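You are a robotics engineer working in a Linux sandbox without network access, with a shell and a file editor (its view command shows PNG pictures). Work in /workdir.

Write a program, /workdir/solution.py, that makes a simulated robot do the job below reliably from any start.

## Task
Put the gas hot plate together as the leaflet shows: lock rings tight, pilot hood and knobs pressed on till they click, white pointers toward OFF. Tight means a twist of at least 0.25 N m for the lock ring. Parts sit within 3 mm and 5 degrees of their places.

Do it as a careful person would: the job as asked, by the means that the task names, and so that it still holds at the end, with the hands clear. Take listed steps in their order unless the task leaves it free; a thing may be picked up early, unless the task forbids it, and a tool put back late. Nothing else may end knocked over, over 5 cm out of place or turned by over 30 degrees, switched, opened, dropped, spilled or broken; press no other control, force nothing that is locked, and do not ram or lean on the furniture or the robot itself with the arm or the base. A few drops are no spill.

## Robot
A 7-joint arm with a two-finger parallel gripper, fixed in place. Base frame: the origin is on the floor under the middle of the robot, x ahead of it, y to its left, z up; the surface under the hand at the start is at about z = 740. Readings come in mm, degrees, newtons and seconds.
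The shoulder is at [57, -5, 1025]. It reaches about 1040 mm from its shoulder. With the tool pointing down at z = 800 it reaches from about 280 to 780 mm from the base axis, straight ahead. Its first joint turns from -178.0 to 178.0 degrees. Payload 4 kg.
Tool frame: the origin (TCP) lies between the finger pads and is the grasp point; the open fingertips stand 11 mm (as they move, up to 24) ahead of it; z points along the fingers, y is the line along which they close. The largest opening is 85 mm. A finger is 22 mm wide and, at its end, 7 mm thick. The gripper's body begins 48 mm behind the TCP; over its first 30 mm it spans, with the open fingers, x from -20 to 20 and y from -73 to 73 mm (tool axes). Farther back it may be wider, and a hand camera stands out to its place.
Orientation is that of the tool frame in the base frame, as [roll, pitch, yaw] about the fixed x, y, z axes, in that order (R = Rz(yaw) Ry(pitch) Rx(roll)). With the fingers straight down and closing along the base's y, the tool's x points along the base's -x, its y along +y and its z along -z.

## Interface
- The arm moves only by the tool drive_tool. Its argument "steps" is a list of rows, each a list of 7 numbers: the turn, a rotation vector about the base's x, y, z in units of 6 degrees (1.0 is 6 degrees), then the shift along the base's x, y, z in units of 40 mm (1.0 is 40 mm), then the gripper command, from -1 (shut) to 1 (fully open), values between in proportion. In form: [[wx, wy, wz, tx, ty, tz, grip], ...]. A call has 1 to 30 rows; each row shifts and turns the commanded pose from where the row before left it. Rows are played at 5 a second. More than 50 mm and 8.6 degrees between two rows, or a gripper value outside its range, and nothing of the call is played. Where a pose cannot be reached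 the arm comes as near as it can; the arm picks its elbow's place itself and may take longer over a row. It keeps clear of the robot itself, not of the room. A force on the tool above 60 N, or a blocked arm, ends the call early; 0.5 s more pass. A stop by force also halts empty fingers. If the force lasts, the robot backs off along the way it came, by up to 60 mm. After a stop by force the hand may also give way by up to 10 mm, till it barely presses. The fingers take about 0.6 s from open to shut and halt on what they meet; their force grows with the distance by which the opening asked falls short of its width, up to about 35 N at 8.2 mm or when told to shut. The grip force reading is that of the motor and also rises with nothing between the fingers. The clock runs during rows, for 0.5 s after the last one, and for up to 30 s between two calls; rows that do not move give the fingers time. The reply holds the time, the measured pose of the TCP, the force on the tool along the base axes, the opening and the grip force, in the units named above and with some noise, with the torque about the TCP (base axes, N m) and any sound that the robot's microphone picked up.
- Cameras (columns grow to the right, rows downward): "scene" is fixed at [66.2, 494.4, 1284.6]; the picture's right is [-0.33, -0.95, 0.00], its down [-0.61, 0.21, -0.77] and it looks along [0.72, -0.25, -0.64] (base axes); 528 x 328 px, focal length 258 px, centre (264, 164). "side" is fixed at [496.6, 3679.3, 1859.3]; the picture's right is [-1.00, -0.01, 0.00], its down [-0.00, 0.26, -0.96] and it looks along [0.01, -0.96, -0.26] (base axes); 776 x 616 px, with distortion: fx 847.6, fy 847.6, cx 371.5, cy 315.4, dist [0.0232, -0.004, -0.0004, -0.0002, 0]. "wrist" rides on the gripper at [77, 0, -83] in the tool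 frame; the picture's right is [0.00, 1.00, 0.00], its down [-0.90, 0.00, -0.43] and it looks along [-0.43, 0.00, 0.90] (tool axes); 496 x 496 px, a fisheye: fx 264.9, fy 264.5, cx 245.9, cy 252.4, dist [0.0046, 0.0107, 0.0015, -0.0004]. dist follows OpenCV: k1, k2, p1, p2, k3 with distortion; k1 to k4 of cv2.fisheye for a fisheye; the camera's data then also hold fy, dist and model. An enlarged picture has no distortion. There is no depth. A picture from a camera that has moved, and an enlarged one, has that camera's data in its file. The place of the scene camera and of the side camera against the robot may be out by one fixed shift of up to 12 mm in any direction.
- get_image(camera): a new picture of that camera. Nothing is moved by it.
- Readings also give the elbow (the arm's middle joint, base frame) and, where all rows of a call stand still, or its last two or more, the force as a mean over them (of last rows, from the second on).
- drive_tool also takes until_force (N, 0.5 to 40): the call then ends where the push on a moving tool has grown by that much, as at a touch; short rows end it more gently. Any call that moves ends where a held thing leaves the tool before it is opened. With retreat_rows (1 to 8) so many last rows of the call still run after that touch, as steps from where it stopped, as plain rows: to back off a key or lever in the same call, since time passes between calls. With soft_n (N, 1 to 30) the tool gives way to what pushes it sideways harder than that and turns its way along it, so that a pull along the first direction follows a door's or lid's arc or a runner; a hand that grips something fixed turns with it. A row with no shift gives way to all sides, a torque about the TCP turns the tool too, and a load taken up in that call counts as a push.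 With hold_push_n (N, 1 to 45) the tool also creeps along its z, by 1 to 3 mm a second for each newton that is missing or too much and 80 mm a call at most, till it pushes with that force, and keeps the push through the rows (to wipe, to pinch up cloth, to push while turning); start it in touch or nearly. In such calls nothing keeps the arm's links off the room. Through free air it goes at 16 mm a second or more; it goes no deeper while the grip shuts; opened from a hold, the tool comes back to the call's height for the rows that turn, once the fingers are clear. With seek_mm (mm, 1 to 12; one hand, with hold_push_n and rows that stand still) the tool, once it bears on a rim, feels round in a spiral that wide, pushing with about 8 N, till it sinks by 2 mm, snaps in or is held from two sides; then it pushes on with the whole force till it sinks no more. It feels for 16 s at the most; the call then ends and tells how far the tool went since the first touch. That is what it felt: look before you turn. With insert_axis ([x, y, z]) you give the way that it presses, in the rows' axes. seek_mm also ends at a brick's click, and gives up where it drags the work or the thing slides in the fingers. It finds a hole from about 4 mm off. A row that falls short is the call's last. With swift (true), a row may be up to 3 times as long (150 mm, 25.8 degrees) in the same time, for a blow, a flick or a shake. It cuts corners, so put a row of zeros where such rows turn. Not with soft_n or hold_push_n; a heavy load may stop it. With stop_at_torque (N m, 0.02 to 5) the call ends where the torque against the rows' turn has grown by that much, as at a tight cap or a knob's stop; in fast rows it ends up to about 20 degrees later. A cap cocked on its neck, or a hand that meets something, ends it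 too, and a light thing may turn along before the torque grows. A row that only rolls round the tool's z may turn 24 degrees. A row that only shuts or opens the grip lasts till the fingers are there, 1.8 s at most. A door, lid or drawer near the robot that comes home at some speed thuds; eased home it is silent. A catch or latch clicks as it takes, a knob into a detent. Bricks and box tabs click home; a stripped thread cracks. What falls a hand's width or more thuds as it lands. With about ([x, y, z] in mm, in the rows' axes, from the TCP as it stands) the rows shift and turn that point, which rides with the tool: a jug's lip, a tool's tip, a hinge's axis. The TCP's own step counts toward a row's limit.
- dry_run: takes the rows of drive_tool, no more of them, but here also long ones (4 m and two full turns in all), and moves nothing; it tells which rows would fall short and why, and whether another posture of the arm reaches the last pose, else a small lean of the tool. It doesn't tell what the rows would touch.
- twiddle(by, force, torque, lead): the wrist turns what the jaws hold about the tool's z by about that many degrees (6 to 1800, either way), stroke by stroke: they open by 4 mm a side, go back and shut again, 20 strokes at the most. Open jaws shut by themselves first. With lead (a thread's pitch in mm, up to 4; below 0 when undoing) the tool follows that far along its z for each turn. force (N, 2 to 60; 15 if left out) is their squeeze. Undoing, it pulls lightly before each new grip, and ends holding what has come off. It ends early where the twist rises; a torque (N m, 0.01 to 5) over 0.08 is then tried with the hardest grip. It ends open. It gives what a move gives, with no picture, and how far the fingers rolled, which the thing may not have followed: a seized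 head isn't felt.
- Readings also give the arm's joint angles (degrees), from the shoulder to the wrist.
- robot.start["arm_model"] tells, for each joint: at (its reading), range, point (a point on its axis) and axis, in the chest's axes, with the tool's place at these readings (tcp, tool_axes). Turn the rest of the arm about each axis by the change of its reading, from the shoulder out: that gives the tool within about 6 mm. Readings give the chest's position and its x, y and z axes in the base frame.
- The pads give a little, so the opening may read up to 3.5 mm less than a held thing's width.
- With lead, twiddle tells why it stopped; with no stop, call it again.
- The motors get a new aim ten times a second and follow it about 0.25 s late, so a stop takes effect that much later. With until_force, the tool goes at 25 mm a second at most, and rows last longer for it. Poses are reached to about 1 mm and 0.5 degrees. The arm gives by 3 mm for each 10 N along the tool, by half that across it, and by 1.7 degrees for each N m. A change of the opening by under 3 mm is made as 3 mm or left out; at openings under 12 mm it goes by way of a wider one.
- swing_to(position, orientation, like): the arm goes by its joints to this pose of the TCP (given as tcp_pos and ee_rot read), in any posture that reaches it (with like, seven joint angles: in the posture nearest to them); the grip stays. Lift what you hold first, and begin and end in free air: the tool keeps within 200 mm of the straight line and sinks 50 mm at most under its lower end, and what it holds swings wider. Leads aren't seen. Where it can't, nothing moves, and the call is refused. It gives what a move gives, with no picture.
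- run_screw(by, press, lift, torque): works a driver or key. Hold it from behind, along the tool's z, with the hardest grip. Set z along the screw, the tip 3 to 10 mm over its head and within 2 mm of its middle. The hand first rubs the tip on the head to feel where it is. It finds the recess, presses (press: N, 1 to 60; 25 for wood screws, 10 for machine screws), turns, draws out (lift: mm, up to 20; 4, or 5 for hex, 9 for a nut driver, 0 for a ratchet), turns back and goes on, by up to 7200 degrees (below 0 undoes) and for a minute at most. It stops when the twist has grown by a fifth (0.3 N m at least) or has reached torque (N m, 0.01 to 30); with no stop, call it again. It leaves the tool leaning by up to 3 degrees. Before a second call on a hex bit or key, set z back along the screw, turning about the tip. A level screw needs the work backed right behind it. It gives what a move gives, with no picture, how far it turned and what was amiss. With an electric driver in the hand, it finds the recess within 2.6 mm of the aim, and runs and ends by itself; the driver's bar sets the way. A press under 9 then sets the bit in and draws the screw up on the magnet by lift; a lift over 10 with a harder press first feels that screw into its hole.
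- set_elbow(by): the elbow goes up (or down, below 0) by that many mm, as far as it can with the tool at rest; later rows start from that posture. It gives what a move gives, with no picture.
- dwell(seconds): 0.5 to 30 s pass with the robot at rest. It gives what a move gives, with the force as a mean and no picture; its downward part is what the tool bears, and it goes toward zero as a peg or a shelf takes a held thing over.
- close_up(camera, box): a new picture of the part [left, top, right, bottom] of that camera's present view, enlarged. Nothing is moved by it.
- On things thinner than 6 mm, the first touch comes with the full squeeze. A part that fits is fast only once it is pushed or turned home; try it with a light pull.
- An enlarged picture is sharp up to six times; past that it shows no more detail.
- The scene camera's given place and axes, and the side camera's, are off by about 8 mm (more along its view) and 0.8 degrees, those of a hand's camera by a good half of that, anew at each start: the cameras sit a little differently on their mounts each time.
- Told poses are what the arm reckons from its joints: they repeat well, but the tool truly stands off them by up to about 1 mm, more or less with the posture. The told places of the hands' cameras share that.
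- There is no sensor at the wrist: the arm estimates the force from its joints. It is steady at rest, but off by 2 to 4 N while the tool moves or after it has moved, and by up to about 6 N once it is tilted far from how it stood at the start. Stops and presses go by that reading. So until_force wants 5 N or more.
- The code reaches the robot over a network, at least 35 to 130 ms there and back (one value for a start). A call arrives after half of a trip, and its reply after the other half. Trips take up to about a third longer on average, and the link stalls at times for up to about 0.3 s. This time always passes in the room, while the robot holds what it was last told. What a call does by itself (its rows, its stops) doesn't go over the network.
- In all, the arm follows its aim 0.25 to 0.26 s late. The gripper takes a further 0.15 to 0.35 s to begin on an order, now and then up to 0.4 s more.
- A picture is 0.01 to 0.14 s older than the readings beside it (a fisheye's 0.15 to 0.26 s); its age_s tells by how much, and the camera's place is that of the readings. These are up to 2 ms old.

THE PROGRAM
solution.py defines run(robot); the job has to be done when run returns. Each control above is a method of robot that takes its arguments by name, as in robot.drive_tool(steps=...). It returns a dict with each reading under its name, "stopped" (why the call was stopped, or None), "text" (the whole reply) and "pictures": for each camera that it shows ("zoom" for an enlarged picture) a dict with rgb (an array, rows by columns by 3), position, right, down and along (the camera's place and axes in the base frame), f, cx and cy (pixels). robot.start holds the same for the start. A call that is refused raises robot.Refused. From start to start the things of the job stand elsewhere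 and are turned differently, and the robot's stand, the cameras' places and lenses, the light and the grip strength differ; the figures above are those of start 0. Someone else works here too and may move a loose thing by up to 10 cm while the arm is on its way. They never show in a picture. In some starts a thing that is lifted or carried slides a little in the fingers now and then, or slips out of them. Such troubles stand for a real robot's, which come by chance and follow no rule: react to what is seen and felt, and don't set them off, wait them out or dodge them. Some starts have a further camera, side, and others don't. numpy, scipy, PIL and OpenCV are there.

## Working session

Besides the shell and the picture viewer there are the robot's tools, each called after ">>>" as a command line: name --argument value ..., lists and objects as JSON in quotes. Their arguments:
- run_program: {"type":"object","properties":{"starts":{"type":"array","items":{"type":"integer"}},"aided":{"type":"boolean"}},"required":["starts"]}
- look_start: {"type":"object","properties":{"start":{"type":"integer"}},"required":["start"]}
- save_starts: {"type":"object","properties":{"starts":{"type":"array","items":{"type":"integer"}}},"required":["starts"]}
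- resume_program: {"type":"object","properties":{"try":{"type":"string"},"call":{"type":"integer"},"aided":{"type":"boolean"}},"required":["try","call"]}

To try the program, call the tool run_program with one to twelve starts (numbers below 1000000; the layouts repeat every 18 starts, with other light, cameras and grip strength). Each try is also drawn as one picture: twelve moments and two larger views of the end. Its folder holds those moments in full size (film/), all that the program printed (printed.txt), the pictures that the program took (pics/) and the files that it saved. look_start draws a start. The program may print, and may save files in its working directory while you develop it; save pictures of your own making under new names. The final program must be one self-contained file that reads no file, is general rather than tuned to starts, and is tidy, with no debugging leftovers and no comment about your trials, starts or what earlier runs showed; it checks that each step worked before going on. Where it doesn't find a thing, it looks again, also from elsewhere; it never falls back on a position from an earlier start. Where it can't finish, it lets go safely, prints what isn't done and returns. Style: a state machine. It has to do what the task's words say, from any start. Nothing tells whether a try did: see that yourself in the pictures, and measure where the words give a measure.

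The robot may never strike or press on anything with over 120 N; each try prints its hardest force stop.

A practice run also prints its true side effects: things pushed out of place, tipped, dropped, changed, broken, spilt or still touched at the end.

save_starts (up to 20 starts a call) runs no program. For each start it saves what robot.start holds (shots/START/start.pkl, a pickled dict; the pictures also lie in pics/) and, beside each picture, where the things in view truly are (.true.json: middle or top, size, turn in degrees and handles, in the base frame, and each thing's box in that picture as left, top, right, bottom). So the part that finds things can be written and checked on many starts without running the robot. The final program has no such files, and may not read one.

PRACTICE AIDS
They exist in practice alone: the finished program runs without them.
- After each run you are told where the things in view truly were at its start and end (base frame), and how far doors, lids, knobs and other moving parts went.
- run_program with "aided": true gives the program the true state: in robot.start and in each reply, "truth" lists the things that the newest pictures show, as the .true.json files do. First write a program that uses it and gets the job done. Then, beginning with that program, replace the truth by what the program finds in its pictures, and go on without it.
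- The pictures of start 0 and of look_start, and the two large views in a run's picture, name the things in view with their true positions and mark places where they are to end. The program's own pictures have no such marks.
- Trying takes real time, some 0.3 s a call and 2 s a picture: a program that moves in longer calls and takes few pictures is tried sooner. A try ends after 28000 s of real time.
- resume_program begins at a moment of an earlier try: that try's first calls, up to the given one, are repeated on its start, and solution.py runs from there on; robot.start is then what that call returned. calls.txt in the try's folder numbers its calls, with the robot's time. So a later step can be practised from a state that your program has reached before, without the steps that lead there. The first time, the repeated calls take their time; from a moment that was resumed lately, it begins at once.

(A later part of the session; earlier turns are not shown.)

>>> run_program --starts '[124,125,126,127,128,129,130,131,132,133,134,135]'

```text
start 124: the program ran to its end; ended at 1041 s after 573 calls; force stops 0; side effects: none; picture: runs/035_start124/film.png
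truly, at the start (base frame, mm): gas hot plate middle [731.0, 111.0, 786.0], turned -86.0 degrees; drip bowl middle [518.0, 307.0, 748.0], turned 89.0 degrees; large burner head middle [682.0, -129.0, 752.0], turned 81.0 degrees; large burner cap middle [543.0, 140.0, 747.0], turned -68.0 degrees; pan grate middle [730.0, 400.0, 771.0], turned -90.0 degrees; drip bowl middle [552.0, -242.0, 748.0], turned -97.0 degrees; small burner head middle [518.0, 415.0, 752.0], turned -116.0 degrees; small burner cap middle [548.0, -63.0, 747.0], turned -11.0 degrees; pan grate middle [841.0, -254.0, 771.0], turned 140.0 degrees; lock ring middle [656.0, 561.0, 746.0], turned 82.0 degrees; gas knob middle [611.0, 437.0, 753.0], turned -25.0 degrees; lock ring middle [495.0, -378.0, 746.0], turned -146.0 degrees; gas knob middle [617.0, -397.0, 753.0], turned 40.0 degrees; pilot hood middle [511.0, 60.0, 749.0], turned -3.0 degrees
truly, at the end (base frame, mm): gas hot plate middle [732.0, 111.0, 786.0], turned -86.0 degrees; drip bowl middle [743.0, 205.0, 818.0], turned 98.0 degrees; large burner head middle [744.0, 204.0, 832.0], turned 174.0 degrees; large burner cap middle [744.0, 204.0, 844.0], turned -64.0 degrees; pan grate middle [744.0, 205.0, 833.0], turned -86.0 degrees; drip bowl middle [756.0, 20.0, 818.0], turned -93.0 degrees; small burner head middle [756.0, 21.0, 832.0], turned -157.0 degrees; small burner cap middle [757.0, 21.0, 844.0], turned -7.0 degrees; pan grate middle [756.0, 21.0, 833.0], turned -176.0 degrees; lock ring middle [743.0, 204.0, 819.0], turned 26.0 degrees; gas knob middle [644.0, 13.0, 827.0], turned -86.0 degrees; lock ring middle [756.0, 20.0, 819.0], turned -116.0 degrees; gas knob middle [632.0, 196.0, 827.0], turned -86.0 degrees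; pilot hood middle [749.0, 112.0, 825.0], turned 167.0 degrees
PICK: the drip bowl is not where it was
SEAT: the drip bowl does not sit well in the fingers
The hot plate is put together.

start 125: the program ran to its end; ended at 911 s after 504 calls; force stops 0; side effects: none; picture: runs/035_start125/film.png
truly, at the start (base frame, mm): gas hot plate middle [706.0, 105.0, 786.0], turned -92.0 degrees; drip bowl middle [579.0, 406.0, 748.0], turned -95.0 degrees; large burner head middle [631.0, -290.0, 752.0], turned 85.0 degrees; large burner cap middle [518.0, 150.0, 747.0], turned 48.0 degrees; pan grate middle [775.0, 424.0, 771.0], turned -37.0 degrees; drip bowl middle [615.0, -168.0, 748.0], turned -104.0 degrees; small burner head middle [507.0, 262.0, 752.0], turned 58.0 degrees; small burner cap middle [519.0, -20.0, 747.0], turned 179.0 degrees; pan grate middle [788.0, -307.0, 771.0], turned -91.0 degrees; lock ring middle [698.0, 577.0, 746.0], turned 170.0 degrees; gas knob middle [498.0, 522.0, 753.0], turned -175.0 degrees; lock ring middle [529.0, -303.0, 746.0], turned -175.0 degrees; gas knob middle [760.0, -122.0, 753.0], turned -81.0 degrees; pilot hood middle [483.0, 359.0, 749.0], turned -134.0 degrees
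truly, at the end (base frame, mm): gas hot plate middle [706.0, 105.0, 786.0], turned -92.0 degrees; drip bowl middle [726.0, 198.0, 818.0], turned -97.0 degrees; large burner head middle [727.0, 197.0, 832.0], turned 129.0 degrees; large burner cap middle [728.0, 197.0, 844.0], turned 46.0 degrees; pan grate middle [721.0, 13.0, 833.0], turned -91.0 degrees; drip bowl middle [721.0, 13.0, 818.0], turned -76.0 degrees; small burner head middle [722.0, 13.0, 832.0], turned 27.0 degrees; small burner cap middle [722.0, 13.0, 844.0], turned 178.0 degrees; pan grate middle [727.0, 197.0, 833.0], turned -91.0 degrees; lock ring middle [726.0, 197.0, 819.0], turned 136.0 degrees; gas knob middle [614.0, 200.0, 827.0], turned -92.0 degrees; lock ring middle [721.0, 13.0, 819.0], turned -166.0 degrees; gas knob middle [609.0, 16.0, 827.0], turned -92.0 degrees; pilot hood middle [724.0, 105.0, 825.0], turned -168.0 degrees
The hot plate is put together.

start 126: the program ran to its end; ended at 302 s after 184 calls; force stops 0; side effects: none; picture: runs/035_start126/film.png
truly, at the start (base frame, mm): gas hot plate middle [691.0, 48.0, 786.0], turned -86.0 degrees; drip bowl middle [535.0, 330.0, 748.0], turned -87.0 degrees; large burner head middle [498.0, -112.0, 752.0], turned -151.0 degrees; large burner cap middle [502.0, 144.0, 747.0], turned -104.0 degrees; pan grate middle [756.0, 435.0, 771.0], turned -18.0 degrees; drip bowl middle [565.0, -240.0, 748.0], turned -174.0 degrees; small burner head middle [480.0, 223.0, 752.0], turned -89.0 degrees; small burner cap middle [508.0, -10.0, 747.0], turned -126.0 degrees; pan grate middle [733.0, -246.0, 771.0], turned -89.0 degrees; lock ring middle [535.0, 476.0, 746.0], turned 120.0 degrees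; gas knob middle [605.0, 462.0, 753.0], turned -2.0 degrees; lock ring middle [515.0, -486.0, 746.0], turned -108.0 degrees; gas knob middle [781.0, -392.0, 753.0], turned 37.0 degrees; pilot hood middle [745.0, 307.0, 749.0], turned 167.0 degrees
truly, at the end (base frame, mm): gas hot plate middle [691.0, 48.0, 786.0], turned -86.0 degrees; drip bowl middle [535.0, 330.0, 748.0], turned -87.0 degrees; large burner head middle [498.0, -112.0, 752.0], turned -151.0 degrees; large burner cap middle [502.0, 144.0, 747.0], turned -104.0 degrees; pan grate middle [756.0, 435.0, 771.0], turned -18.0 degrees; drip bowl middle [565.0, -240.0, 748.0], turned -174.0 degrees; small burner head middle [480.0, 223.0, 752.0], turned -89.0 degrees; small burner cap middle [508.0, -10.0, 747.0], turned -126.0 degrees; pan grate middle [733.0, -246.0, 771.0], turned -89.0 degrees; lock ring middle [535.0, 476.0, 746.0], turned 120.0 degrees; gas knob middle [605.0, 462.0, 753.0], turned -2.0 degrees; lock ring middle [515.0, -486.0, 746.0], turned -108.0 degrees; gas knob middle [781.0, -392.0, 753.0], turned 37.0 degrees; pilot hood middle [756.0, 408.0, 749.0], turned -35.0 degrees
PICK: the pilot hood is not where it was
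The pilot hood was not found.
Not done: pilot hood, drip bowl, drip bowl, lock ring, lock ring, large burner head, small burner head, large burner cap, small burner cap, pan grate, pan grate, gas knob, gas knob

start 127: the program ran to its end; ended at 873 s after 470 calls; force stops 0; side effects: none; picture: runs/035_start127/film.png
truly, at the start (base frame, mm): gas hot plate middle [602.0, -4.0, 786.0], turned -90.0 degrees; drip bowl middle [398.0, 301.0, 748.0], turned 89.0 degrees; large burner head middle [420.0, -179.0, 752.0], turned -96.0 degrees; large burner cap middle [519.0, 258.0, 747.0], turned -52.0 degrees; pan grate middle [673.0, 320.0, 771.0], turned 23.0 degrees; drip bowl middle [481.0, -289.0, 748.0], turned -91.0 degrees; small burner head middle [429.0, 417.0, 752.0], turned 1.0 degrees; small burner cap middle [419.0, -8.0, 747.0], turned -147.0 degrees; pan grate middle [677.0, -329.0, 771.0], turned -165.0 degrees; lock ring middle [475.0, 488.0, 746.0], turned 114.0 degrees; gas knob middle [573.0, 472.0, 753.0], turned -64.0 degrees; lock ring middle [430.0, -440.0, 746.0], turned -44.0 degrees; gas knob middle [624.0, -491.0, 753.0], turned -151.0 degrees; pilot hood middle [400.0, -71.0, 749.0], turned 96.0 degrees
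truly, at the end (base frame, mm): gas hot plate middle [602.0, -4.0, 786.0], turned -90.0 degrees; drip bowl middle [620.0, -96.0, 818.0], turned 42.0 degrees; large burner head middle [621.0, 89.0, 832.0], turned -66.0 degrees; large burner cap middle [621.0, 89.0, 844.0], turned -82.0 degrees; pan grate middle [621.0, 88.0, 833.0], turned 0.0 degrees; drip bowl middle [621.0, 88.0, 818.0], turned -20.0 degrees; small burner head middle [620.0, -96.0, 832.0], turned -59.0 degrees; small burner cap middle [621.0, -96.0, 844.0], turned -162.0 degrees; pan grate middle [621.0, -96.0, 833.0], turned 180.0 degrees; lock ring middle [621.0, 88.0, 819.0], turned 66.0 degrees; gas knob middle [509.0, 89.0, 827.0], turned -90.0 degrees; lock ring middle [620.0, -96.0, 819.0], turned -30.0 degrees; gas knob middle [508.0, -95.0, 827.0], turned -90.0 degrees; pilot hood middle [620.0, -4.0, 825.0], turned 163.0 degrees
PICK: stopped in row 6: the held thing left the tool; the commanded pose is now the measured one
The hot plate is put together.

start 128: the program ran to its end; ended at 939 s after 516 calls; force stops 0; side effects: none; picture: runs/035_start128/film.png
truly, at the start (base frame, mm): gas hot plate middle [720.0, -11.0, 786.0], turned -93.0 degrees; drip bowl middle [523.0, 297.0, 748.0], turned -84.0 degrees; large burner head middle [490.0, -99.0, 752.0], turned -18.0 degrees; large burner cap middle [478.0, 46.0, 747.0], turned -149.0 degrees; pan grate middle [761.0, 294.0, 771.0], turned 27.0 degrees; drip bowl middle [507.0, -325.0, 748.0], turned -92.0 degrees; small burner head middle [522.0, 183.0, 752.0], turned 91.0 degrees; small burner cap middle [630.0, -250.0, 747.0], turned -120.0 degrees; pan grate middle [802.0, -321.0, 771.0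], turned 2.0 degrees; lock ring middle [604.0, 429.0, 746.0], turned 61.0 degrees; gas knob middle [820.0, 439.0, 753.0], turned 121.0 degrees; lock ring middle [556.0, -488.0, 746.0], turned 171.0 degrees; gas knob middle [498.0, -179.0, 753.0], turned -61.0 degrees; pilot hood middle [559.0, 58.0, 749.0], turned -115.0 degrees
truly, at the end (base frame, mm): gas hot plate middle [720.0, -11.0, 786.0], turned -93.0 degrees; drip bowl middle [743.0, 80.0, 818.0], turned -116.0 degrees; large burner head middle [743.0, 80.0, 832.0], turned 9.0 degrees; large burner cap middle [743.0, 81.0, 844.0], turned -137.0 degrees; pan grate middle [732.0, -103.0, 833.0], turned -3.0 degrees; drip bowl middle [733.0, -104.0, 818.0], turned -64.0 degrees; small burner head middle [733.0, -104.0, 832.0], turned 74.0 degrees; small burner cap middle [734.0, -104.0, 844.0], turned -49.0 degrees; pan grate middle [742.0, 81.0, 833.0], turned -3.0 degrees; lock ring middle [743.0, 80.0, 819.0], turned 12.0 degrees; gas knob middle [621.0, -98.0, 827.0], turned -94.0 degrees; lock ring middle [733.0, -104.0, 819.0], turned -164.0 degrees; gas knob middle [631.0, 86.0, 827.0], turned -94.0 degrees; pilot hood middle [738.0, -12.0, 825.0], turned -166.0 degrees
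The hot plate is put together.

start 129: the program ran to its end; ended at 854 s after 487 calls; force stops 0; side effects: none; picture: runs/035_start129/film.png
truly, at the start (base frame, mm): gas hot plate middle [688.0, 56.0, 786.0], turned -84.0 degrees; drip bowl middle [541.0, 361.0, 748.0], turned -99.0 degrees; large burner head middle [449.0, -100.0, 752.0], turned -88.0 degrees; large burner cap middle [424.0, 156.0, 747.0], turned 180.0 degrees; pan grate middle [728.0, 404.0, 771.0], turned 166.0 degrees; drip bowl middle [503.0, -235.0, 748.0], turned -90.0 degrees; small burner head middle [444.0, 248.0, 752.0], turned -84.0 degrees; small burner cap middle [502.0, 31.0, 747.0], turned 84.0 degrees; pan grate middle [794.0, -287.0, 771.0], turned 118.0 degrees; lock ring middle [470.0, 525.0, 746.0], turned 50.0 degrees; gas knob middle [565.0, 476.0, 753.0], turned -96.0 degrees; lock ring middle [446.0, -359.0, 746.0], turned -156.0 degrees; gas knob middle [621.0, -415.0, 753.0], turned -167.0 degrees; pilot hood middle [518.0, 164.0, 749.0], turned 85.0 degrees
truly, at the end (base frame, mm): gas hot plate middle [688.0, 56.0, 786.0], turned -84.0 degrees; drip bowl middle [696.0, 150.0, 818.0], turned -124.0 degrees; large burner head middle [697.0, 150.0, 832.0], turned -66.0 degrees; large burner cap middle [697.0, 150.0, 844.0], turned 156.0 degrees; pan grate middle [697.0, 149.0, 833.0], turned -174.0 degrees; drip bowl middle [716.0, -33.0, 818.0], turned -66.0 degrees; small burner head middle [717.0, -34.0, 832.0], turned -122.0 degrees; small burner cap middle [717.0, -34.0, 844.0], turned 73.0 degrees; pan grate middle [717.0, -33.0, 833.0], turned -174.0 degrees; lock ring middle [696.0, 150.0, 819.0], turned -2.0 degrees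; gas knob middle [585.0, 137.0, 827.0], turned -84.0 degrees; lock ring middle [716.0, -33.0, 819.0], turned -139.0 degrees; gas knob middle [605.0, -45.0, 827.0], turned -84.0 degrees; pilot hood middle [706.0, 58.0, 825.0], turned 168.0 degrees
The hot plate is put together.

start 130: the program ran to its end; ended at 876 s after 469 calls; force stops 0; side effects: none; picture: runs/035_start130/film.png
truly, at the start (base frame, mm): gas hot plate middle [741.0, -15.0, 786.0], turned 86.0 degrees; drip bowl middle [519.0, 281.0, 748.0], turned -85.0 degrees; large burner head middle [538.0, -116.0, 752.0], turned -64.0 degrees; large burner cap middle [497.0, 91.0, 747.0], turned -8.0 degrees; pan grate middle [766.0, 365.0, 771.0], turned -53.0 degrees; drip bowl middle [541.0, -286.0, 748.0], turned -89.0 degrees; small burner head middle [482.0, 163.0, 752.0], turned -83.0 degrees; small burner cap middle [514.0, -30.0, 747.0], turned -22.0 degrees; pan grate middle [755.0, -394.0, 771.0], turned 56.0 degrees; lock ring middle [614.0, 399.0, 746.0], turned -162.0 degrees; gas knob middle [495.0, 433.0, 753.0], turned 87.0 degrees; lock ring middle [546.0, -483.0, 746.0], turned 19.0 degrees; gas knob middle [536.0, -411.0, 753.0], turned 166.0 degrees; pilot hood middle [474.0, -193.0, 749.0], turned 52.0 degrees
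truly, at the end (base frame, mm): gas hot plate middle [741.0, -15.0, 786.0], turned 86.0 degrees; drip bowl middle [716.0, -106.0, 818.0], turned -134.0 degrees; large burner head middle [716.0, -105.0, 832.0], turned -54.0 degrees; large burner cap middle [716.0, -105.0, 844.0], turned -26.0 degrees; pan grate middle [730.0, 78.0, 833.0], turned -94.0 degrees; drip bowl middle [729.0, 77.0, 818.0], turned -64.0 degrees; small burner head middle [729.0, 78.0, 832.0], turned -87.0 degrees; small burner cap middle [730.0, 79.0, 844.0], turned -12.0 degrees; pan grate middle [716.0, -106.0, 833.0], turned 86.0 degrees; lock ring middle [729.0, 78.0, 819.0], turned 180.0 degrees; gas knob middle [841.0, 70.0, 827.0], turned 86.0 degrees; lock ring middle [716.0, -106.0, 819.0], turned 46.0 degrees; gas knob middle [828.0, -114.0, 827.0], turned 86.0 degrees; pilot hood middle [723.0, -14.0, 825.0], turned 159.0 degrees
PICK: the pilot hood is not where it was
The hot plate is put together.

start 131: the program ran to its end; ended at 897 s after 490 calls; force stops 0; side effects: none; picture: runs/035_start131/film.png
truly, at the start (base frame, mm): gas hot plate middle [676.0, -12.0, 786.0], turned -92.0 degrees; drip bowl middle [477.0, 281.0, 748.0], turned -90.0 degrees; large burner head middle [492.0, -170.0, 752.0], turned -102.0 degrees; large burner cap middle [454.0, 89.0, 747.0], turned -65.0 degrees; pan grate middle [750.0, 283.0, 771.0], turned -83.0 degrees; drip bowl middle [473.0, -290.0, 748.0], turned -82.0 degrees; small burner head middle [579.0, 246.0, 752.0], turned -82.0 degrees; small burner cap middle [471.0, -84.0, 747.0], turned 108.0 degrees; pan grate middle [712.0, -353.0, 771.0], turned 102.0 degrees; lock ring middle [470.0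, 426.0, 746.0], turned -6.0 degrees; gas knob middle [645.0, 498.0, 753.0], turned -148.0 degrees; lock ring middle [513.0, -520.0, 746.0], turned 114.0 degrees; gas knob middle [435.0, -437.0, 753.0], turned -175.0 degrees; pilot hood middle [423.0, -22.0, 749.0], turned -179.0 degrees
truly, at the end (base frame, mm): gas hot plate middle [676.0, -12.0, 786.0], turned -92.0 degrees; drip bowl middle [697.0, 79.0, 818.0], turned -122.0 degrees; large burner head middle [698.0, 79.0, 832.0], turned -75.0 degrees; large burner cap middle [699.0, 78.0, 844.0], turned -68.0 degrees; pan grate middle [697.0, 78.0, 833.0], turned -92.0 degrees; drip bowl middle [690.0, -105.0, 818.0], turned -52.0 degrees; small burner head middle [690.0, -105.0, 832.0], turned -146.0 degrees; small burner cap middle [690.0, -106.0, 844.0], turned 120.0 degrees; pan grate middle [690.0, -106.0, 833.0], turned 87.0 degrees; lock ring middle [698.0, 79.0, 819.0], turned -53.0 degrees; gas knob middle [586.0, 84.0, 827.0], turned -92.0 degrees; lock ring middle [690.0, -105.0, 819.0], turned 145.0 degrees; gas knob middle [578.0, -100.0, 827.0], turned -92.0 degrees; pilot hood middle [694.0, -13.0, 825.0], turned 161.0 degrees
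The hot plate is put together.

start 132: the program ran to its end; ended at 942 s after 520 calls; force stops 0; side effects: none; picture: runs/035_start132/film.png
truly, at the start (base frame, mm): gas hot plate middle [733.0, -36.0, 786.0], turned -85.0 degrees; drip bowl middle [563.0, 239.0, 748.0], turned -93.0 degrees; large burner head middle [542.0, -227.0, 752.0], turned -90.0 degrees; large burner cap middle [533.0, 63.0, 747.0], turned 134.0 degrees; pan grate middle [841.0, 271.0, 771.0], turned 22.0 degrees; drip bowl middle [552.0, -366.0, 748.0], turned -94.0 degrees; small burner head middle [515.0, 369.0, 752.0], turned 35.0 degrees; small burner cap middle [490.0, -105.0, 747.0], turned -74.0 degrees; pan grate middle [766.0, -365.0, 771.0], turned -89.0 degrees; lock ring middle [566.0, 469.0, 746.0], turned 60.0 degrees; gas knob middle [667.0, 312.0, 753.0], turned 101.0 degrees; lock ring middle [711.0, -497.0, 746.0], turned -13.0 degrees; gas knob middle [552.0, -507.0, 753.0], turned -108.0 degrees; pilot hood middle [484.0, -38.0, 749.0], turned -3.0 degrees
truly, at the end (base frame, mm): gas hot plate middle [733.0, -36.0, 786.0], turned -86.0 degrees; drip bowl middle [744.0, 58.0, 818.0], turned -104.0 degrees; large burner head middle [744.0, 58.0, 832.0], turned -55.0 degrees; large burner cap middle [743.0, 58.0, 844.0], turned 123.0 degrees; pan grate middle [743.0, 58.0, 833.0], turned 4.0 degrees; drip bowl middle [758.0, -127.0, 818.0], turned -89.0 degrees; small burner head middle [758.0, -125.0, 832.0], turned -22.0 degrees; small burner cap middle [757.0, -125.0, 844.0], turned -69.0 degrees; pan grate middle [757.0, -126.0, 833.0], turned -86.0 degrees; lock ring middle [744.0, 58.0, 819.0], turned 4.0 degrees; gas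 knob middle [632.0, 49.0, 827.0], turned -86.0 degrees; lock ring middle [758.0, -126.0, 819.0], turned -51.0 degrees; gas knob middle [647.0, -135.0, 827.0], turned -85.0 degrees; pilot hood middle [751.0, -34.0, 825.0], turned -159.0 degrees
The hot plate is put together.

start 133: the program ran to its end; ended at 999 s after 632 calls; force stops 0; side effects: none; picture: runs/035_start133/film.png
truly, at the start (base frame, mm): gas hot plate middle [627.0, 59.0, 786.0], turned -91.0 degrees; drip bowl middle [462.0, 335.0, 748.0], turned -89.0 degrees; large burner head middle [399.0, -100.0, 752.0], turned -61.0 degrees; large burner cap middle [382.0, 146.0, 747.0], turned -104.0 degrees; pan grate middle [687.0, 424.0, 771.0], turned -68.0 degrees; drip bowl middle [481.0, -242.0, 748.0], turned -11.0 degrees; small burner head middle [404.0, 224.0, 752.0], turned -79.0 degrees; small burner cap middle [437.0, 2.0, 747.0], turned -93.0 degrees; pan grate middle [647.0, -225.0, 771.0], turned -92.0 degrees; lock ring middle [402.0, 445.0, 746.0], turned -157.0 degrees; gas knob middle [394.0, 540.0, 753.0], turned -77.0 degrees; lock ring middle [413.0, -379.0, 746.0], turned 60.0 degrees; gas knob middle [757.0, -345.0, 753.0], turned -95.0 degrees; pilot hood middle [427.0, 77.0, 749.0], turned 125.0 degrees
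truly, at the end (base frame, mm): gas hot plate middle [627.0, 59.0, 786.0], turned -91.0 degrees; drip bowl middle [462.0, 335.0, 748.0], turned -89.0 degrees; large burner head middle [399.0, -100.0, 752.0], turned -61.0 degrees; large burner cap middle [382.0, 146.0, 747.0], turned -104.0 degrees; pan grate middle [687.0, 424.0, 771.0], turned -68.0 degrees; drip bowl middle [403.0, -238.0, 748.0], turned -11.0 degrees; small burner head middle [404.0, 224.0, 752.0], turned -79.0 degrees; small burner cap middle [437.0, 2.0, 747.0], turned -93.0 degrees; pan grate middle [647.0, -225.0, 771.0], turned -92.0 degrees; lock ring middle [402.0, 445.0, 746.0], turned -157.0 degrees; gas knob middle [394.0, 540.0, 753.0], turned -77.0 degrees; lock ring middle [413.0, -379.0, 746.0], turned 60.0 degrees; gas knob middle [757.0, -345.0, 753.0], turned -95.0 degrees; pilot hood middle [414.0, -271.0, 752.0], turned 110.0 degrees
SET_ASIDE: the part has slipped from the fingers
The pilot hood was not found.
Not done: pilot hood, drip bowl, drip bowl, lock ring, lock ring, large burner head, small burner head, large burner cap, small burner cap, pan grate, pan grate, gas knob, gas knob

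start 134: the program ran to its end; ended at 864 s after 460 calls; force stops 0; side effects: none; picture: runs/035_start134/film.png
truly, at the start (base frame, mm): gas hot plate middle [654.0, 118.0, 786.0], turned 94.0 degrees; drip bowl middle [511.0, 435.0, 748.0], turned -90.0 degrees; large burner head middle [394.0, -73.0, 752.0], turned -5.0 degrees; large burner cap middle [442.0, 173.0, 747.0], turned -166.0 degrees; pan grate middle [777.0, 484.0, 771.0], turned -119.0 degrees; drip bowl middle [453.0, -230.0, 748.0], turned 76.0 degrees; small burner head middle [423.0, 271.0, 752.0], turned -90.0 degrees; small burner cap middle [460.0, 78.0, 747.0], turned -89.0 degrees; pan grate middle [646.0, -221.0, 771.0], turned 105.0 degrees; lock ring middle [544.0, 546.0, 746.0], turned -9.0 degrees; gas knob middle [460.0, 537.0, 753.0], turned -11.0 degrees; lock ring middle [459.0, -437.0, 746.0], turned 29.0 degrees; gas knob middle [480.0, -367.0, 753.0], turned -12.0 degrees; pilot hood middle [428.0, -12.0, 749.0], turned 149.0 degrees
truly, at the end (base frame, mm): gas hot plate middle [654.0, 118.0, 786.0], turned 94.0 degrees; drip bowl middle [630.0, 209.0, 818.0], turned -131.0 degrees; large burner head middle [643.0, 25.0, 832.0], turned 15.0 degrees; large burner cap middle [644.0, 26.0, 844.0], turned 168.0 degrees; pan grate middle [629.0, 210.0, 833.0], turned -176.0 degrees; drip bowl middle [643.0, 25.0, 818.0], turned 127.0 degrees; small burner head middle [630.0, 209.0, 832.0], turned -101.0 degrees; small burner cap middle [630.0, 209.0, 844.0], turned -84.0 degrees; pan grate middle [643.0, 26.0, 833.0], turned 94.0 degrees; lock ring middle [630.0, 209.0, 819.0], turned -53.0 degrees; gas knob middle [741.0, 217.0, 827.0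], turned 94.0 degrees; lock ring middle [643.0, 25.0, 819.0], turned 92.0 degrees; gas knob middle [755.0, 33.0, 827.0], turned 94.0 degrees; pilot hood middle [636.0, 117.0, 825.0], turned -177.0 degrees
The hot plate is put together.

start 135: the program ran to its end; ended at 913 s after 511 calls; force stops 0; side effects: none; picture: runs/035_start135/film.png
truly, at the start (base frame, mm): gas hot plate middle [715.0, 115.0, 786.0], turned -96.0 degrees; drip bowl middle [652.0, 457.0, 748.0], turned -84.0 degrees; large burner head middle [490.0, -323.0, 752.0], turned 132.0 degrees; large burner cap middle [505.0, 158.0, 747.0], turned 41.0 degrees; pan grate middle [863.0, 490.0, 771.0], turned 82.0 degrees; drip bowl middle [539.0, -156.0, 748.0], turned -89.0 degrees; small burner head middle [500.0, 282.0, 752.0], turned -146.0 degrees; small burner cap middle [509.0, 28.0, 747.0], turned 95.0 degrees; pan grate middle [794.0, -265.0, 771.0], turned -176.0 degrees; lock ring middle [542.0, 510.0, 746.0], turned 81.0 degrees; gas knob middle [553.0, 609.0, 753.0], turned -5.0 degrees; lock ring middle [671.0, -397.0, 746.0], turned -170.0 degrees; gas knob middle [632.0, -311.0, 753.0], turned -104.0 degrees
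truly, at the end (base frame, mm): gas hot plate middle [715.0, 115.0, 786.0], turned -96.0 degrees; drip bowl middle [743.0, 205.0, 818.0], turned -138.0 degrees; large burner head middle [743.0, 205.0, 832.0], turned -174.0 degrees; large burner cap middle [743.0, 205.0, 844.0], turned 49.0 degrees; pan grate middle [743.0, 205.0, 833.0], turned -7.0 degrees; drip bowl middle [722.0, 21.0, 818.0], turned -64.0 degrees; small burner head middle [723.0, 22.0, 832.0], turned -167.0 degrees; small burner cap middle [723.0, 23.0, 844.0], turned 103.0 degrees; pan grate middle [722.0, 22.0, 833.0], turned 173.0 degrees; lock ring middle [743.0, 205.0, 819.0], turned 43.0 degrees; gas knob middle [632.0, 217.0, 827.0], turned -96.0 degrees; lock ring middle [723.0, 22.0, 819.0], turned -176.0 degrees; gas knob middle [611.0, 34.0, 827.0], turned -96.0 degrees; pilot hood middle [733.0, 113.0, 825.0], turned 171.0 degrees
The hot plate is put together.
```

View /workdir/runs/035_start126/film.png

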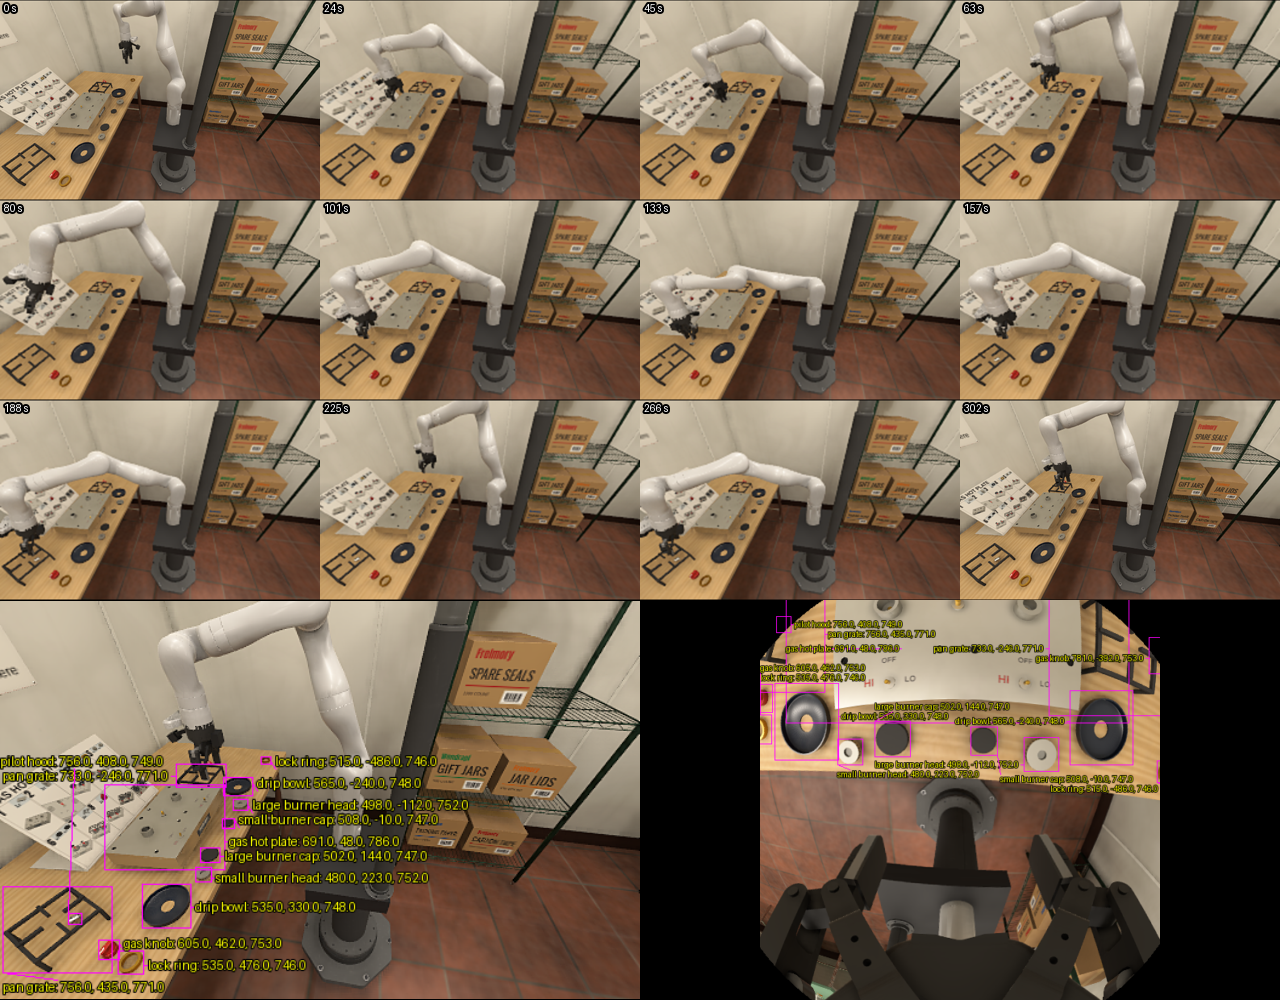

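View /workdir/runs/035_start133/film.png

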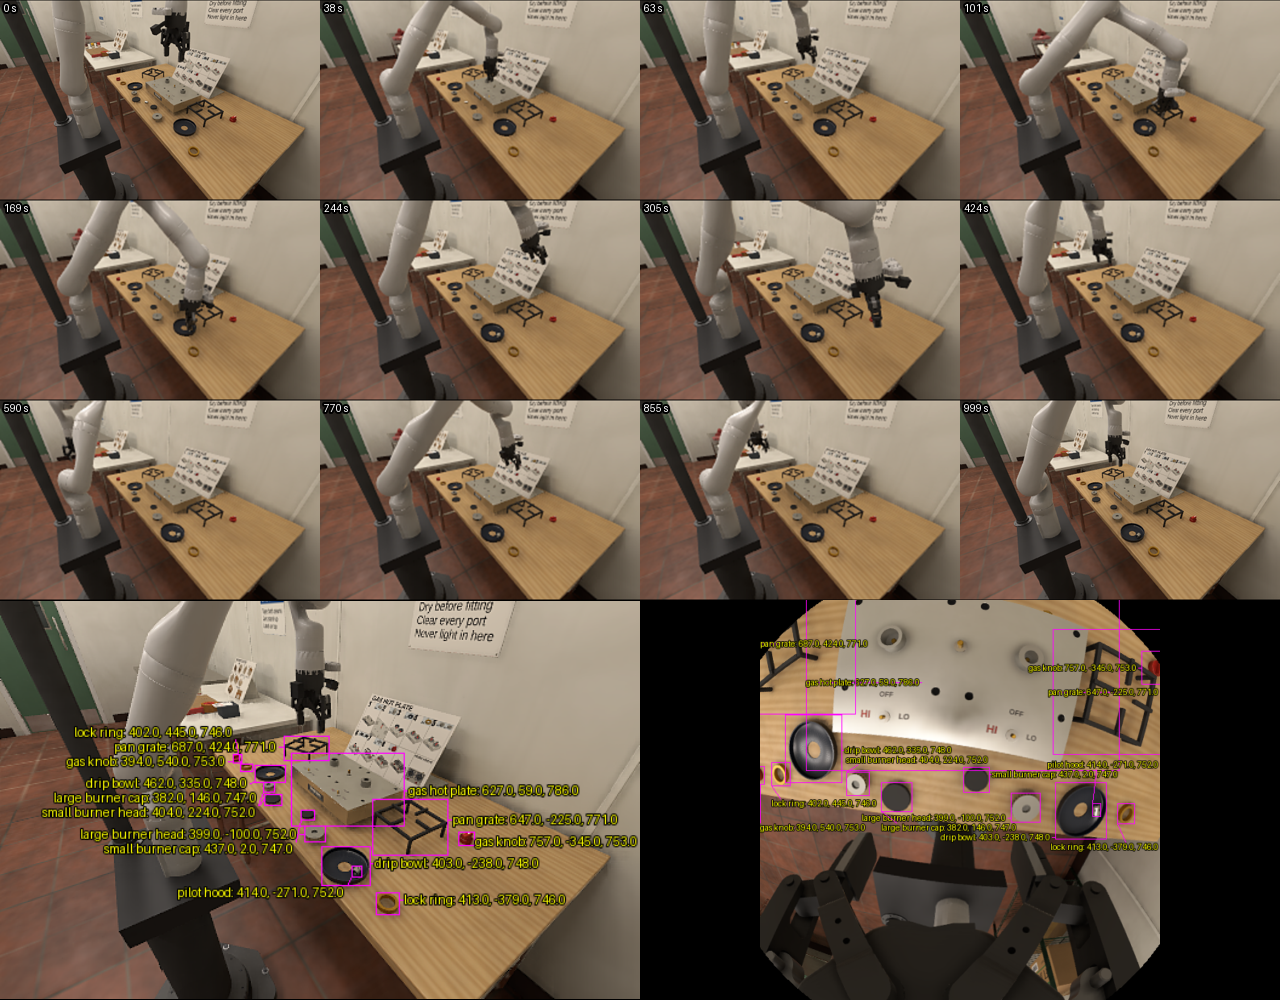

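```bash
cd /workdir; cat src/e_find.py
```

```text
# ---------------------------------------------------------------- finding the loose parts

def tint(rgb):
    return np.log((rgb[..., ::2] + 8) / (rgb[..., 1:2] + 8))


def grid(xs, ys, z):
    return np.array([[x, y, z] for x in xs for y in ys], float)


def disc(radius):
    points = grid(*[np.linspace(-radius, radius, 15)] * 2, 0)
    return points[np.linalg.norm(points, axis=1) <= radius]


class Palette:
    """Tells colours apart by those of the plate's grey top and of the table around it."""

    def __init__(self, views, plate):
        def colours(points, blockers):
            return np.vstack([view.colours(points)[view.behind(blockers).sees(points)] for view in views])

        top = colours(plate @ grid(range(-170, 171, 20), range(-130, 81, 20), 0), [])
        table = colours(plate @ grid([*range(-330, -200, 10), *range(210, 331, 10)], range(-120, 81, 20),
                                     -PLATE_HEIGHT), [Thing(PLATE, plate)])
        self.grey = np.median(tint(top[top.max(1) <= np.median(top.max(1))]), axis=0)
        self.table = np.median(tint(table), axis=0)
        self.brightness = np.median(table.mean(1))

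    def share(self, colour, rgb):
        """How well, from 0 to 1, each pixel has the named colour."""
        tints = tint(rgb)
        if colour == "table":
            return ramp(np.linalg.norm(tints - self.table, axis=-1), 0.2, 0.1)
        if colour == "red":
            return ramp(tints[..., 0] - self.grey[0], 0.45, 0.65)
        if colour == "brass":
            return ramp(tints[..., 1] - self.grey[1], -0.42, -0.56)
        neutral = ramp(np.linalg.norm(tints - self.grey - [-0.02, 0.05], axis=-1), 0.26, 0.16)
        light = ramp(rgb.mean(-1) / self.brightness, 0.55, 0.8)
        return neutral * {"dark": 1 - light, "grey": light, "neutral": 1}[colour]


@lru_cache(maxsize=None)
def section(kind, yaw):
    """Points inside a kind's section at its level, and in a band around it, 2 mm apart."""
    half = 2 * int(kind.extent / 2 + 6)
    ticks = np.arange(-half, half + 1, 2.0)
    points = np.stack([*np.meshgrid(ticks, ticks), np.full((len(ticks),) * 2, kind.level)], -1)
    inside = clearance(kind.solids, points @ rot_z(yaw)) < 0
    away = 2 * cv2.distanceTransform((~inside).astype(np.uint8), cv2.DIST_L2, 3)
    return points, inside, (away > 4) & (away < 11)


def find_parts(view, kinds, palette, table):
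    """Everything on the table that has the colour and the section of one of the kinds."""
    ahead = view.on_plane(view.lens.centre - [0, 50], table)
    found = []
    for kind in kinds:
        image, places = plan_view(view, ahead + UP * kind.level, min(view.camera.p[2] - table, 400), 2.0)
        colour = palette.share("neutral" if kind.glossy else kind.colour, image).astype(np.float32)
        yaws = range(0, 90, 5) if kind is GRATE else [0]
        scores = np.array([cv2.filter2D(colour, -1, inside / inside.sum() - band / band.sum())
                           for _, inside, band in (section(kind, yaw) for yaw in yaws)])
        best = scores.max(0)
        for row, column in np.argwhere((best > 0.55) & (best == cv2.dilate(best, np.ones((11, 11))))):
            yaw = yaws[scores[:, row, column].argmax()]
            points, inside, band = section(kind, yaw)
            origin = places[row, column] - UP * kind.level
            ground = palette.share("table", view.colours(origin + points[band])).mean()
            score = float(best[row, column] * min(1.0, 0.3 + ground))
            if score > 0.55 and view.sees(origin + points[inside]).mean() > 0.8:
                found.append(Thing(kind, Pose(origin, rot_z(yaw)), score, doubt=3.0))
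    return found


def overlap(a, b):
    return flat_distance(a.middle, b.middle) < 0.9 * (a.kind.radius + b.kind.radius)


def distinct(things, merit):
    """Of sightings that overlap, the best one; but a small one does not oust a much larger one."""
    kept = []
    for thing in sorted(things, key=merit, reverse=True):
        if not any(overlap(thing, other) and thing.kind.radius < 2 * other.kind.radius for other in kept):
            kept.append(thing)
    return kept


def arrivals(before, now, kind, palette, level):
    """Pixels, with scores, around which a view that was taken twice shows new edges enough for a kind."""
    def steepness(image):
        slopes = [cv2.Sobel(cv2.GaussianBlur(image, (0, 0), 0.8), -1, *order) / 8 for order in ((1, 0), (0, 1))]
        return np.hypot(*slopes).max(2)

    ahead = now.on_plane(now.lens.centre - [0, 50], level)
    (old, _), (new, places) = (plan_view(view, ahead, 1.5 * (now.camera.p[2] - level), 1.0) for view in (before, now))
    fresh = ramp(steepness(new) - 1.3 * cv2.dilate(steepness(old), None), 0.8, 3)
    fresh *= now.sees(places.reshape(-1, 3), 5).reshape(fresh.shape)
    fresh *= 0.4 + 0.6 * cv2.dilate(palette.share(kind.colour, new), None, iterations=2)
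    kernel = cv2.getStructuringElement(cv2.MORPH_ELLIPSE, (2 * int(1.1 * kind.extent) + 5,) * 2)
    scores = cv2.filter2D(fresh, -1, kernel / (20 * kind.radius), borderType=cv2.BORDER_CONSTANT)
    scores = cv2.GaussianBlur(scores, (0, 0), kind.radius / 5)
    peaks = (scores > 0.12) & (scores == cv2.dilate(scores, np.ones_like(kernel)))
    return list(zip(now.project(places[peaks]), scores[peaks]))


def refit(views, thing, reach, turn=3.0):
    """Fits a thing that rests at a known height and tilt, from its pose so far."""
    kind, pose = thing.kind, thing.pose
    on_side = 20 < pose.tilt < 160
    spread = [reach, reach, 0.2, 3 * turn * (abs(pose.tilt - 90) < 1 and kind.symmetry > 0), 0,
              turn * (on_side or kind.symmetry > 0)]
    return fit_shape(views, kind, pose, spread, reach, rot_z(bearing(pose.R[:, 2])))


def fit_held(view, kind, hold):
    """The fit of a part in the fingers, in which it may have slid down or turned."""
    tool = view.tool
    pads, spread = tool @ (18 * UP), [3, 0.7, 2, 3 if kind.large else 1, 4, 3 if kind.symmetry else 0.5]

    def fit_from(pose):
        return fit_shape([view], kind, pose, spread, 3, tool.R, pads)

    best = fit_from(tool @ hold)
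    slides = [-slid * UP for slid in (0, 3, 6, 9)]
    shifts = grid((-4, 0, 4), [0], 0) @ tool.R.T if kind is HOOD else [0]
    for sure, turns in (0.78, [0]), (0.62, range(-20, 21, 10) if kind.large else range(-40, 41, 10)):
        if best.support < sure:
            fits = [fit_from((tool @ hold).turned(rotation(turn * tool.R[:, 1]), pads).shifted(slide + shift))
                    for turn, slide, shift in product(turns, slides, shifts)]
            other = max(fits, key=lambda fit: fit.support)
            best = other if other.support > best.support + 0.08 else best
    return fit_from(best.pose)


def attitudes(kind, tilts):
    """Orientations with these tilts, so near to each other that a fit finds what lies between."""
    rolls = np.arange(0, kind.symmetry or 1, 6 if kind.large else 15)
    return [rot_z(yaw) @ rot_y(tilt) @ rot_z(roll) for tilt in tilts for roll in rolls
            for yaw in np.linspace(0, 360, max(1, round(28 * np.sin(np.radians(tilt)))), endpoint=False)]


def likely_poses(view, thing, tilts, levels, reach):
    """The poses that best meet the picture's edges, of those that rest on a level near the thing."""
    kind = thing.kind.with_inner_edges() if len(tilts) > 1 else thing.kind
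    pixel = view.project(thing.middle)
    edges, tries = EdgeMap(view, kind, thing.middle, reach), []
    for axes, level in product(attitudes(kind, tilts), levels):
        middle = view.on_plane(pixel, level - ((kind.skin - kind.middle) @ axes[2]).min())
        tries.append(edges.place(Pose(middle - axes @ kind.middle, axes)))
    return [fit.pose for fit in sorted(tries, key=lambda fit: -fit.support)]


def best_resting(views, kind, poses):
    fits = [refit(views, Thing(kind, pose), 2 + kind.extent / 12, 8) for pose in poses]
    return max((refit(views, Thing(kind, fit.pose), 1) for fit in fits), key=lambda fit: fit.support)


def examine(view, thing, table):
    """The fit of a part that lies on the table as it was laid out."""
    return best_resting([view], thing.kind, likely_poses(view, thing, thing.kind.tilts[:1], [table], 12)[:8])


def sunk(kind, pose, plate):
    """From 0 to 1, how far a pose is ruled out by the plate's body."""
    return ramp(np.mean(clearance(PLATE.solids, plate.local(pose @ kind.skin)) < -2), 0.04, 0.25)


def ranged(views, kind, poses):
    """Poses that suit the first view, each moved along its line of sight to suit the others; the best first."""
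    maps, fits = [EdgeMap(view, kind, poses[0] @ kind.middle, 2) for view in views], []
    for pose in poses:
        sight = pose @ kind.middle - views[0].camera.p
        moves = np.outer(np.linspace(-24, 24, 41), sight / length(sight))
        scores = sum(edges.scores(pose, moves) for edges in maps)
        fits.append(Fit(pose.shifted(moves[scores.argmax()]), scores.max()))
    return [fit.pose for fit in sorted(fits, key=lambda fit: -fit.support)]


def side_up(views, kind, pose):
    """The pose with that side up which the pictures show; a faint underside is looked for by itself."""
    if kind not in UNDERSIDES or 55 < pose.tilt < 125:
        return pose
    rim, (underside, proof) = kind.solids[0], UNDERSIDES[kind]
    upright, inverted = sorted((pose, pose @ Pose((rim.bottom + rim.top) * UP, rot_x(180))), key=lambda way: way.tilt)
    return inverted if fit_shape(views, underside, inverted, [0.7, 0.7, 0.7, 1, 1, 0], 1.2).support > proof else upright


def examine_tumbled(views, sort, likely, levels, plate):
    """The fit of a part that may lie in any way, on one of the levels or on other things."""
    kind = sort.with_inner_edges()

    def free_fit(pose, reach):
        return fit_shape(views, kind, pose, [reach, reach, reach, 8, 8, 8], reach)

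    def merit(fit):
        height = min((fit.pose @ kind.skin)[:, 2].min() - np.array(levels), key=abs)
        return (fit.support - 0.06 * ramp(abs(height), 1.5, 5) - 0.6 * sunk(kind, fit.pose, plate)
                - 0.6 * ramp(min(levels) - (fit.pose @ kind.skin)[:, 2].min(), 2, 10))

    poses = ranged(views, kind, likely[:80])[:20]
    poses += [kind.turned_over(pose) for pose in poses[:6] if 180 in kind.tilts]
    fits = sorted((free_fit(pose, 2 + kind.extent / 10) for pose in poses), key=merit)
    best = max((free_fit(fit.pose, 2) for fit in fits[-8:]), key=merit)
    for tilt in {kind.tilts[0], 0, 180} & set(kind.tilts):
        resting = [pose for pose in likely if abs(pose.tilt - tilt) < 1][:4]
        if resting and merit(fit := best_resting(views, kind, resting)) + 0.04 > merit(best):
            best = replace(fit, support=fit.support + 0.04)
    return Fit(side_up(views, sort, best.pose), merit(best))
```

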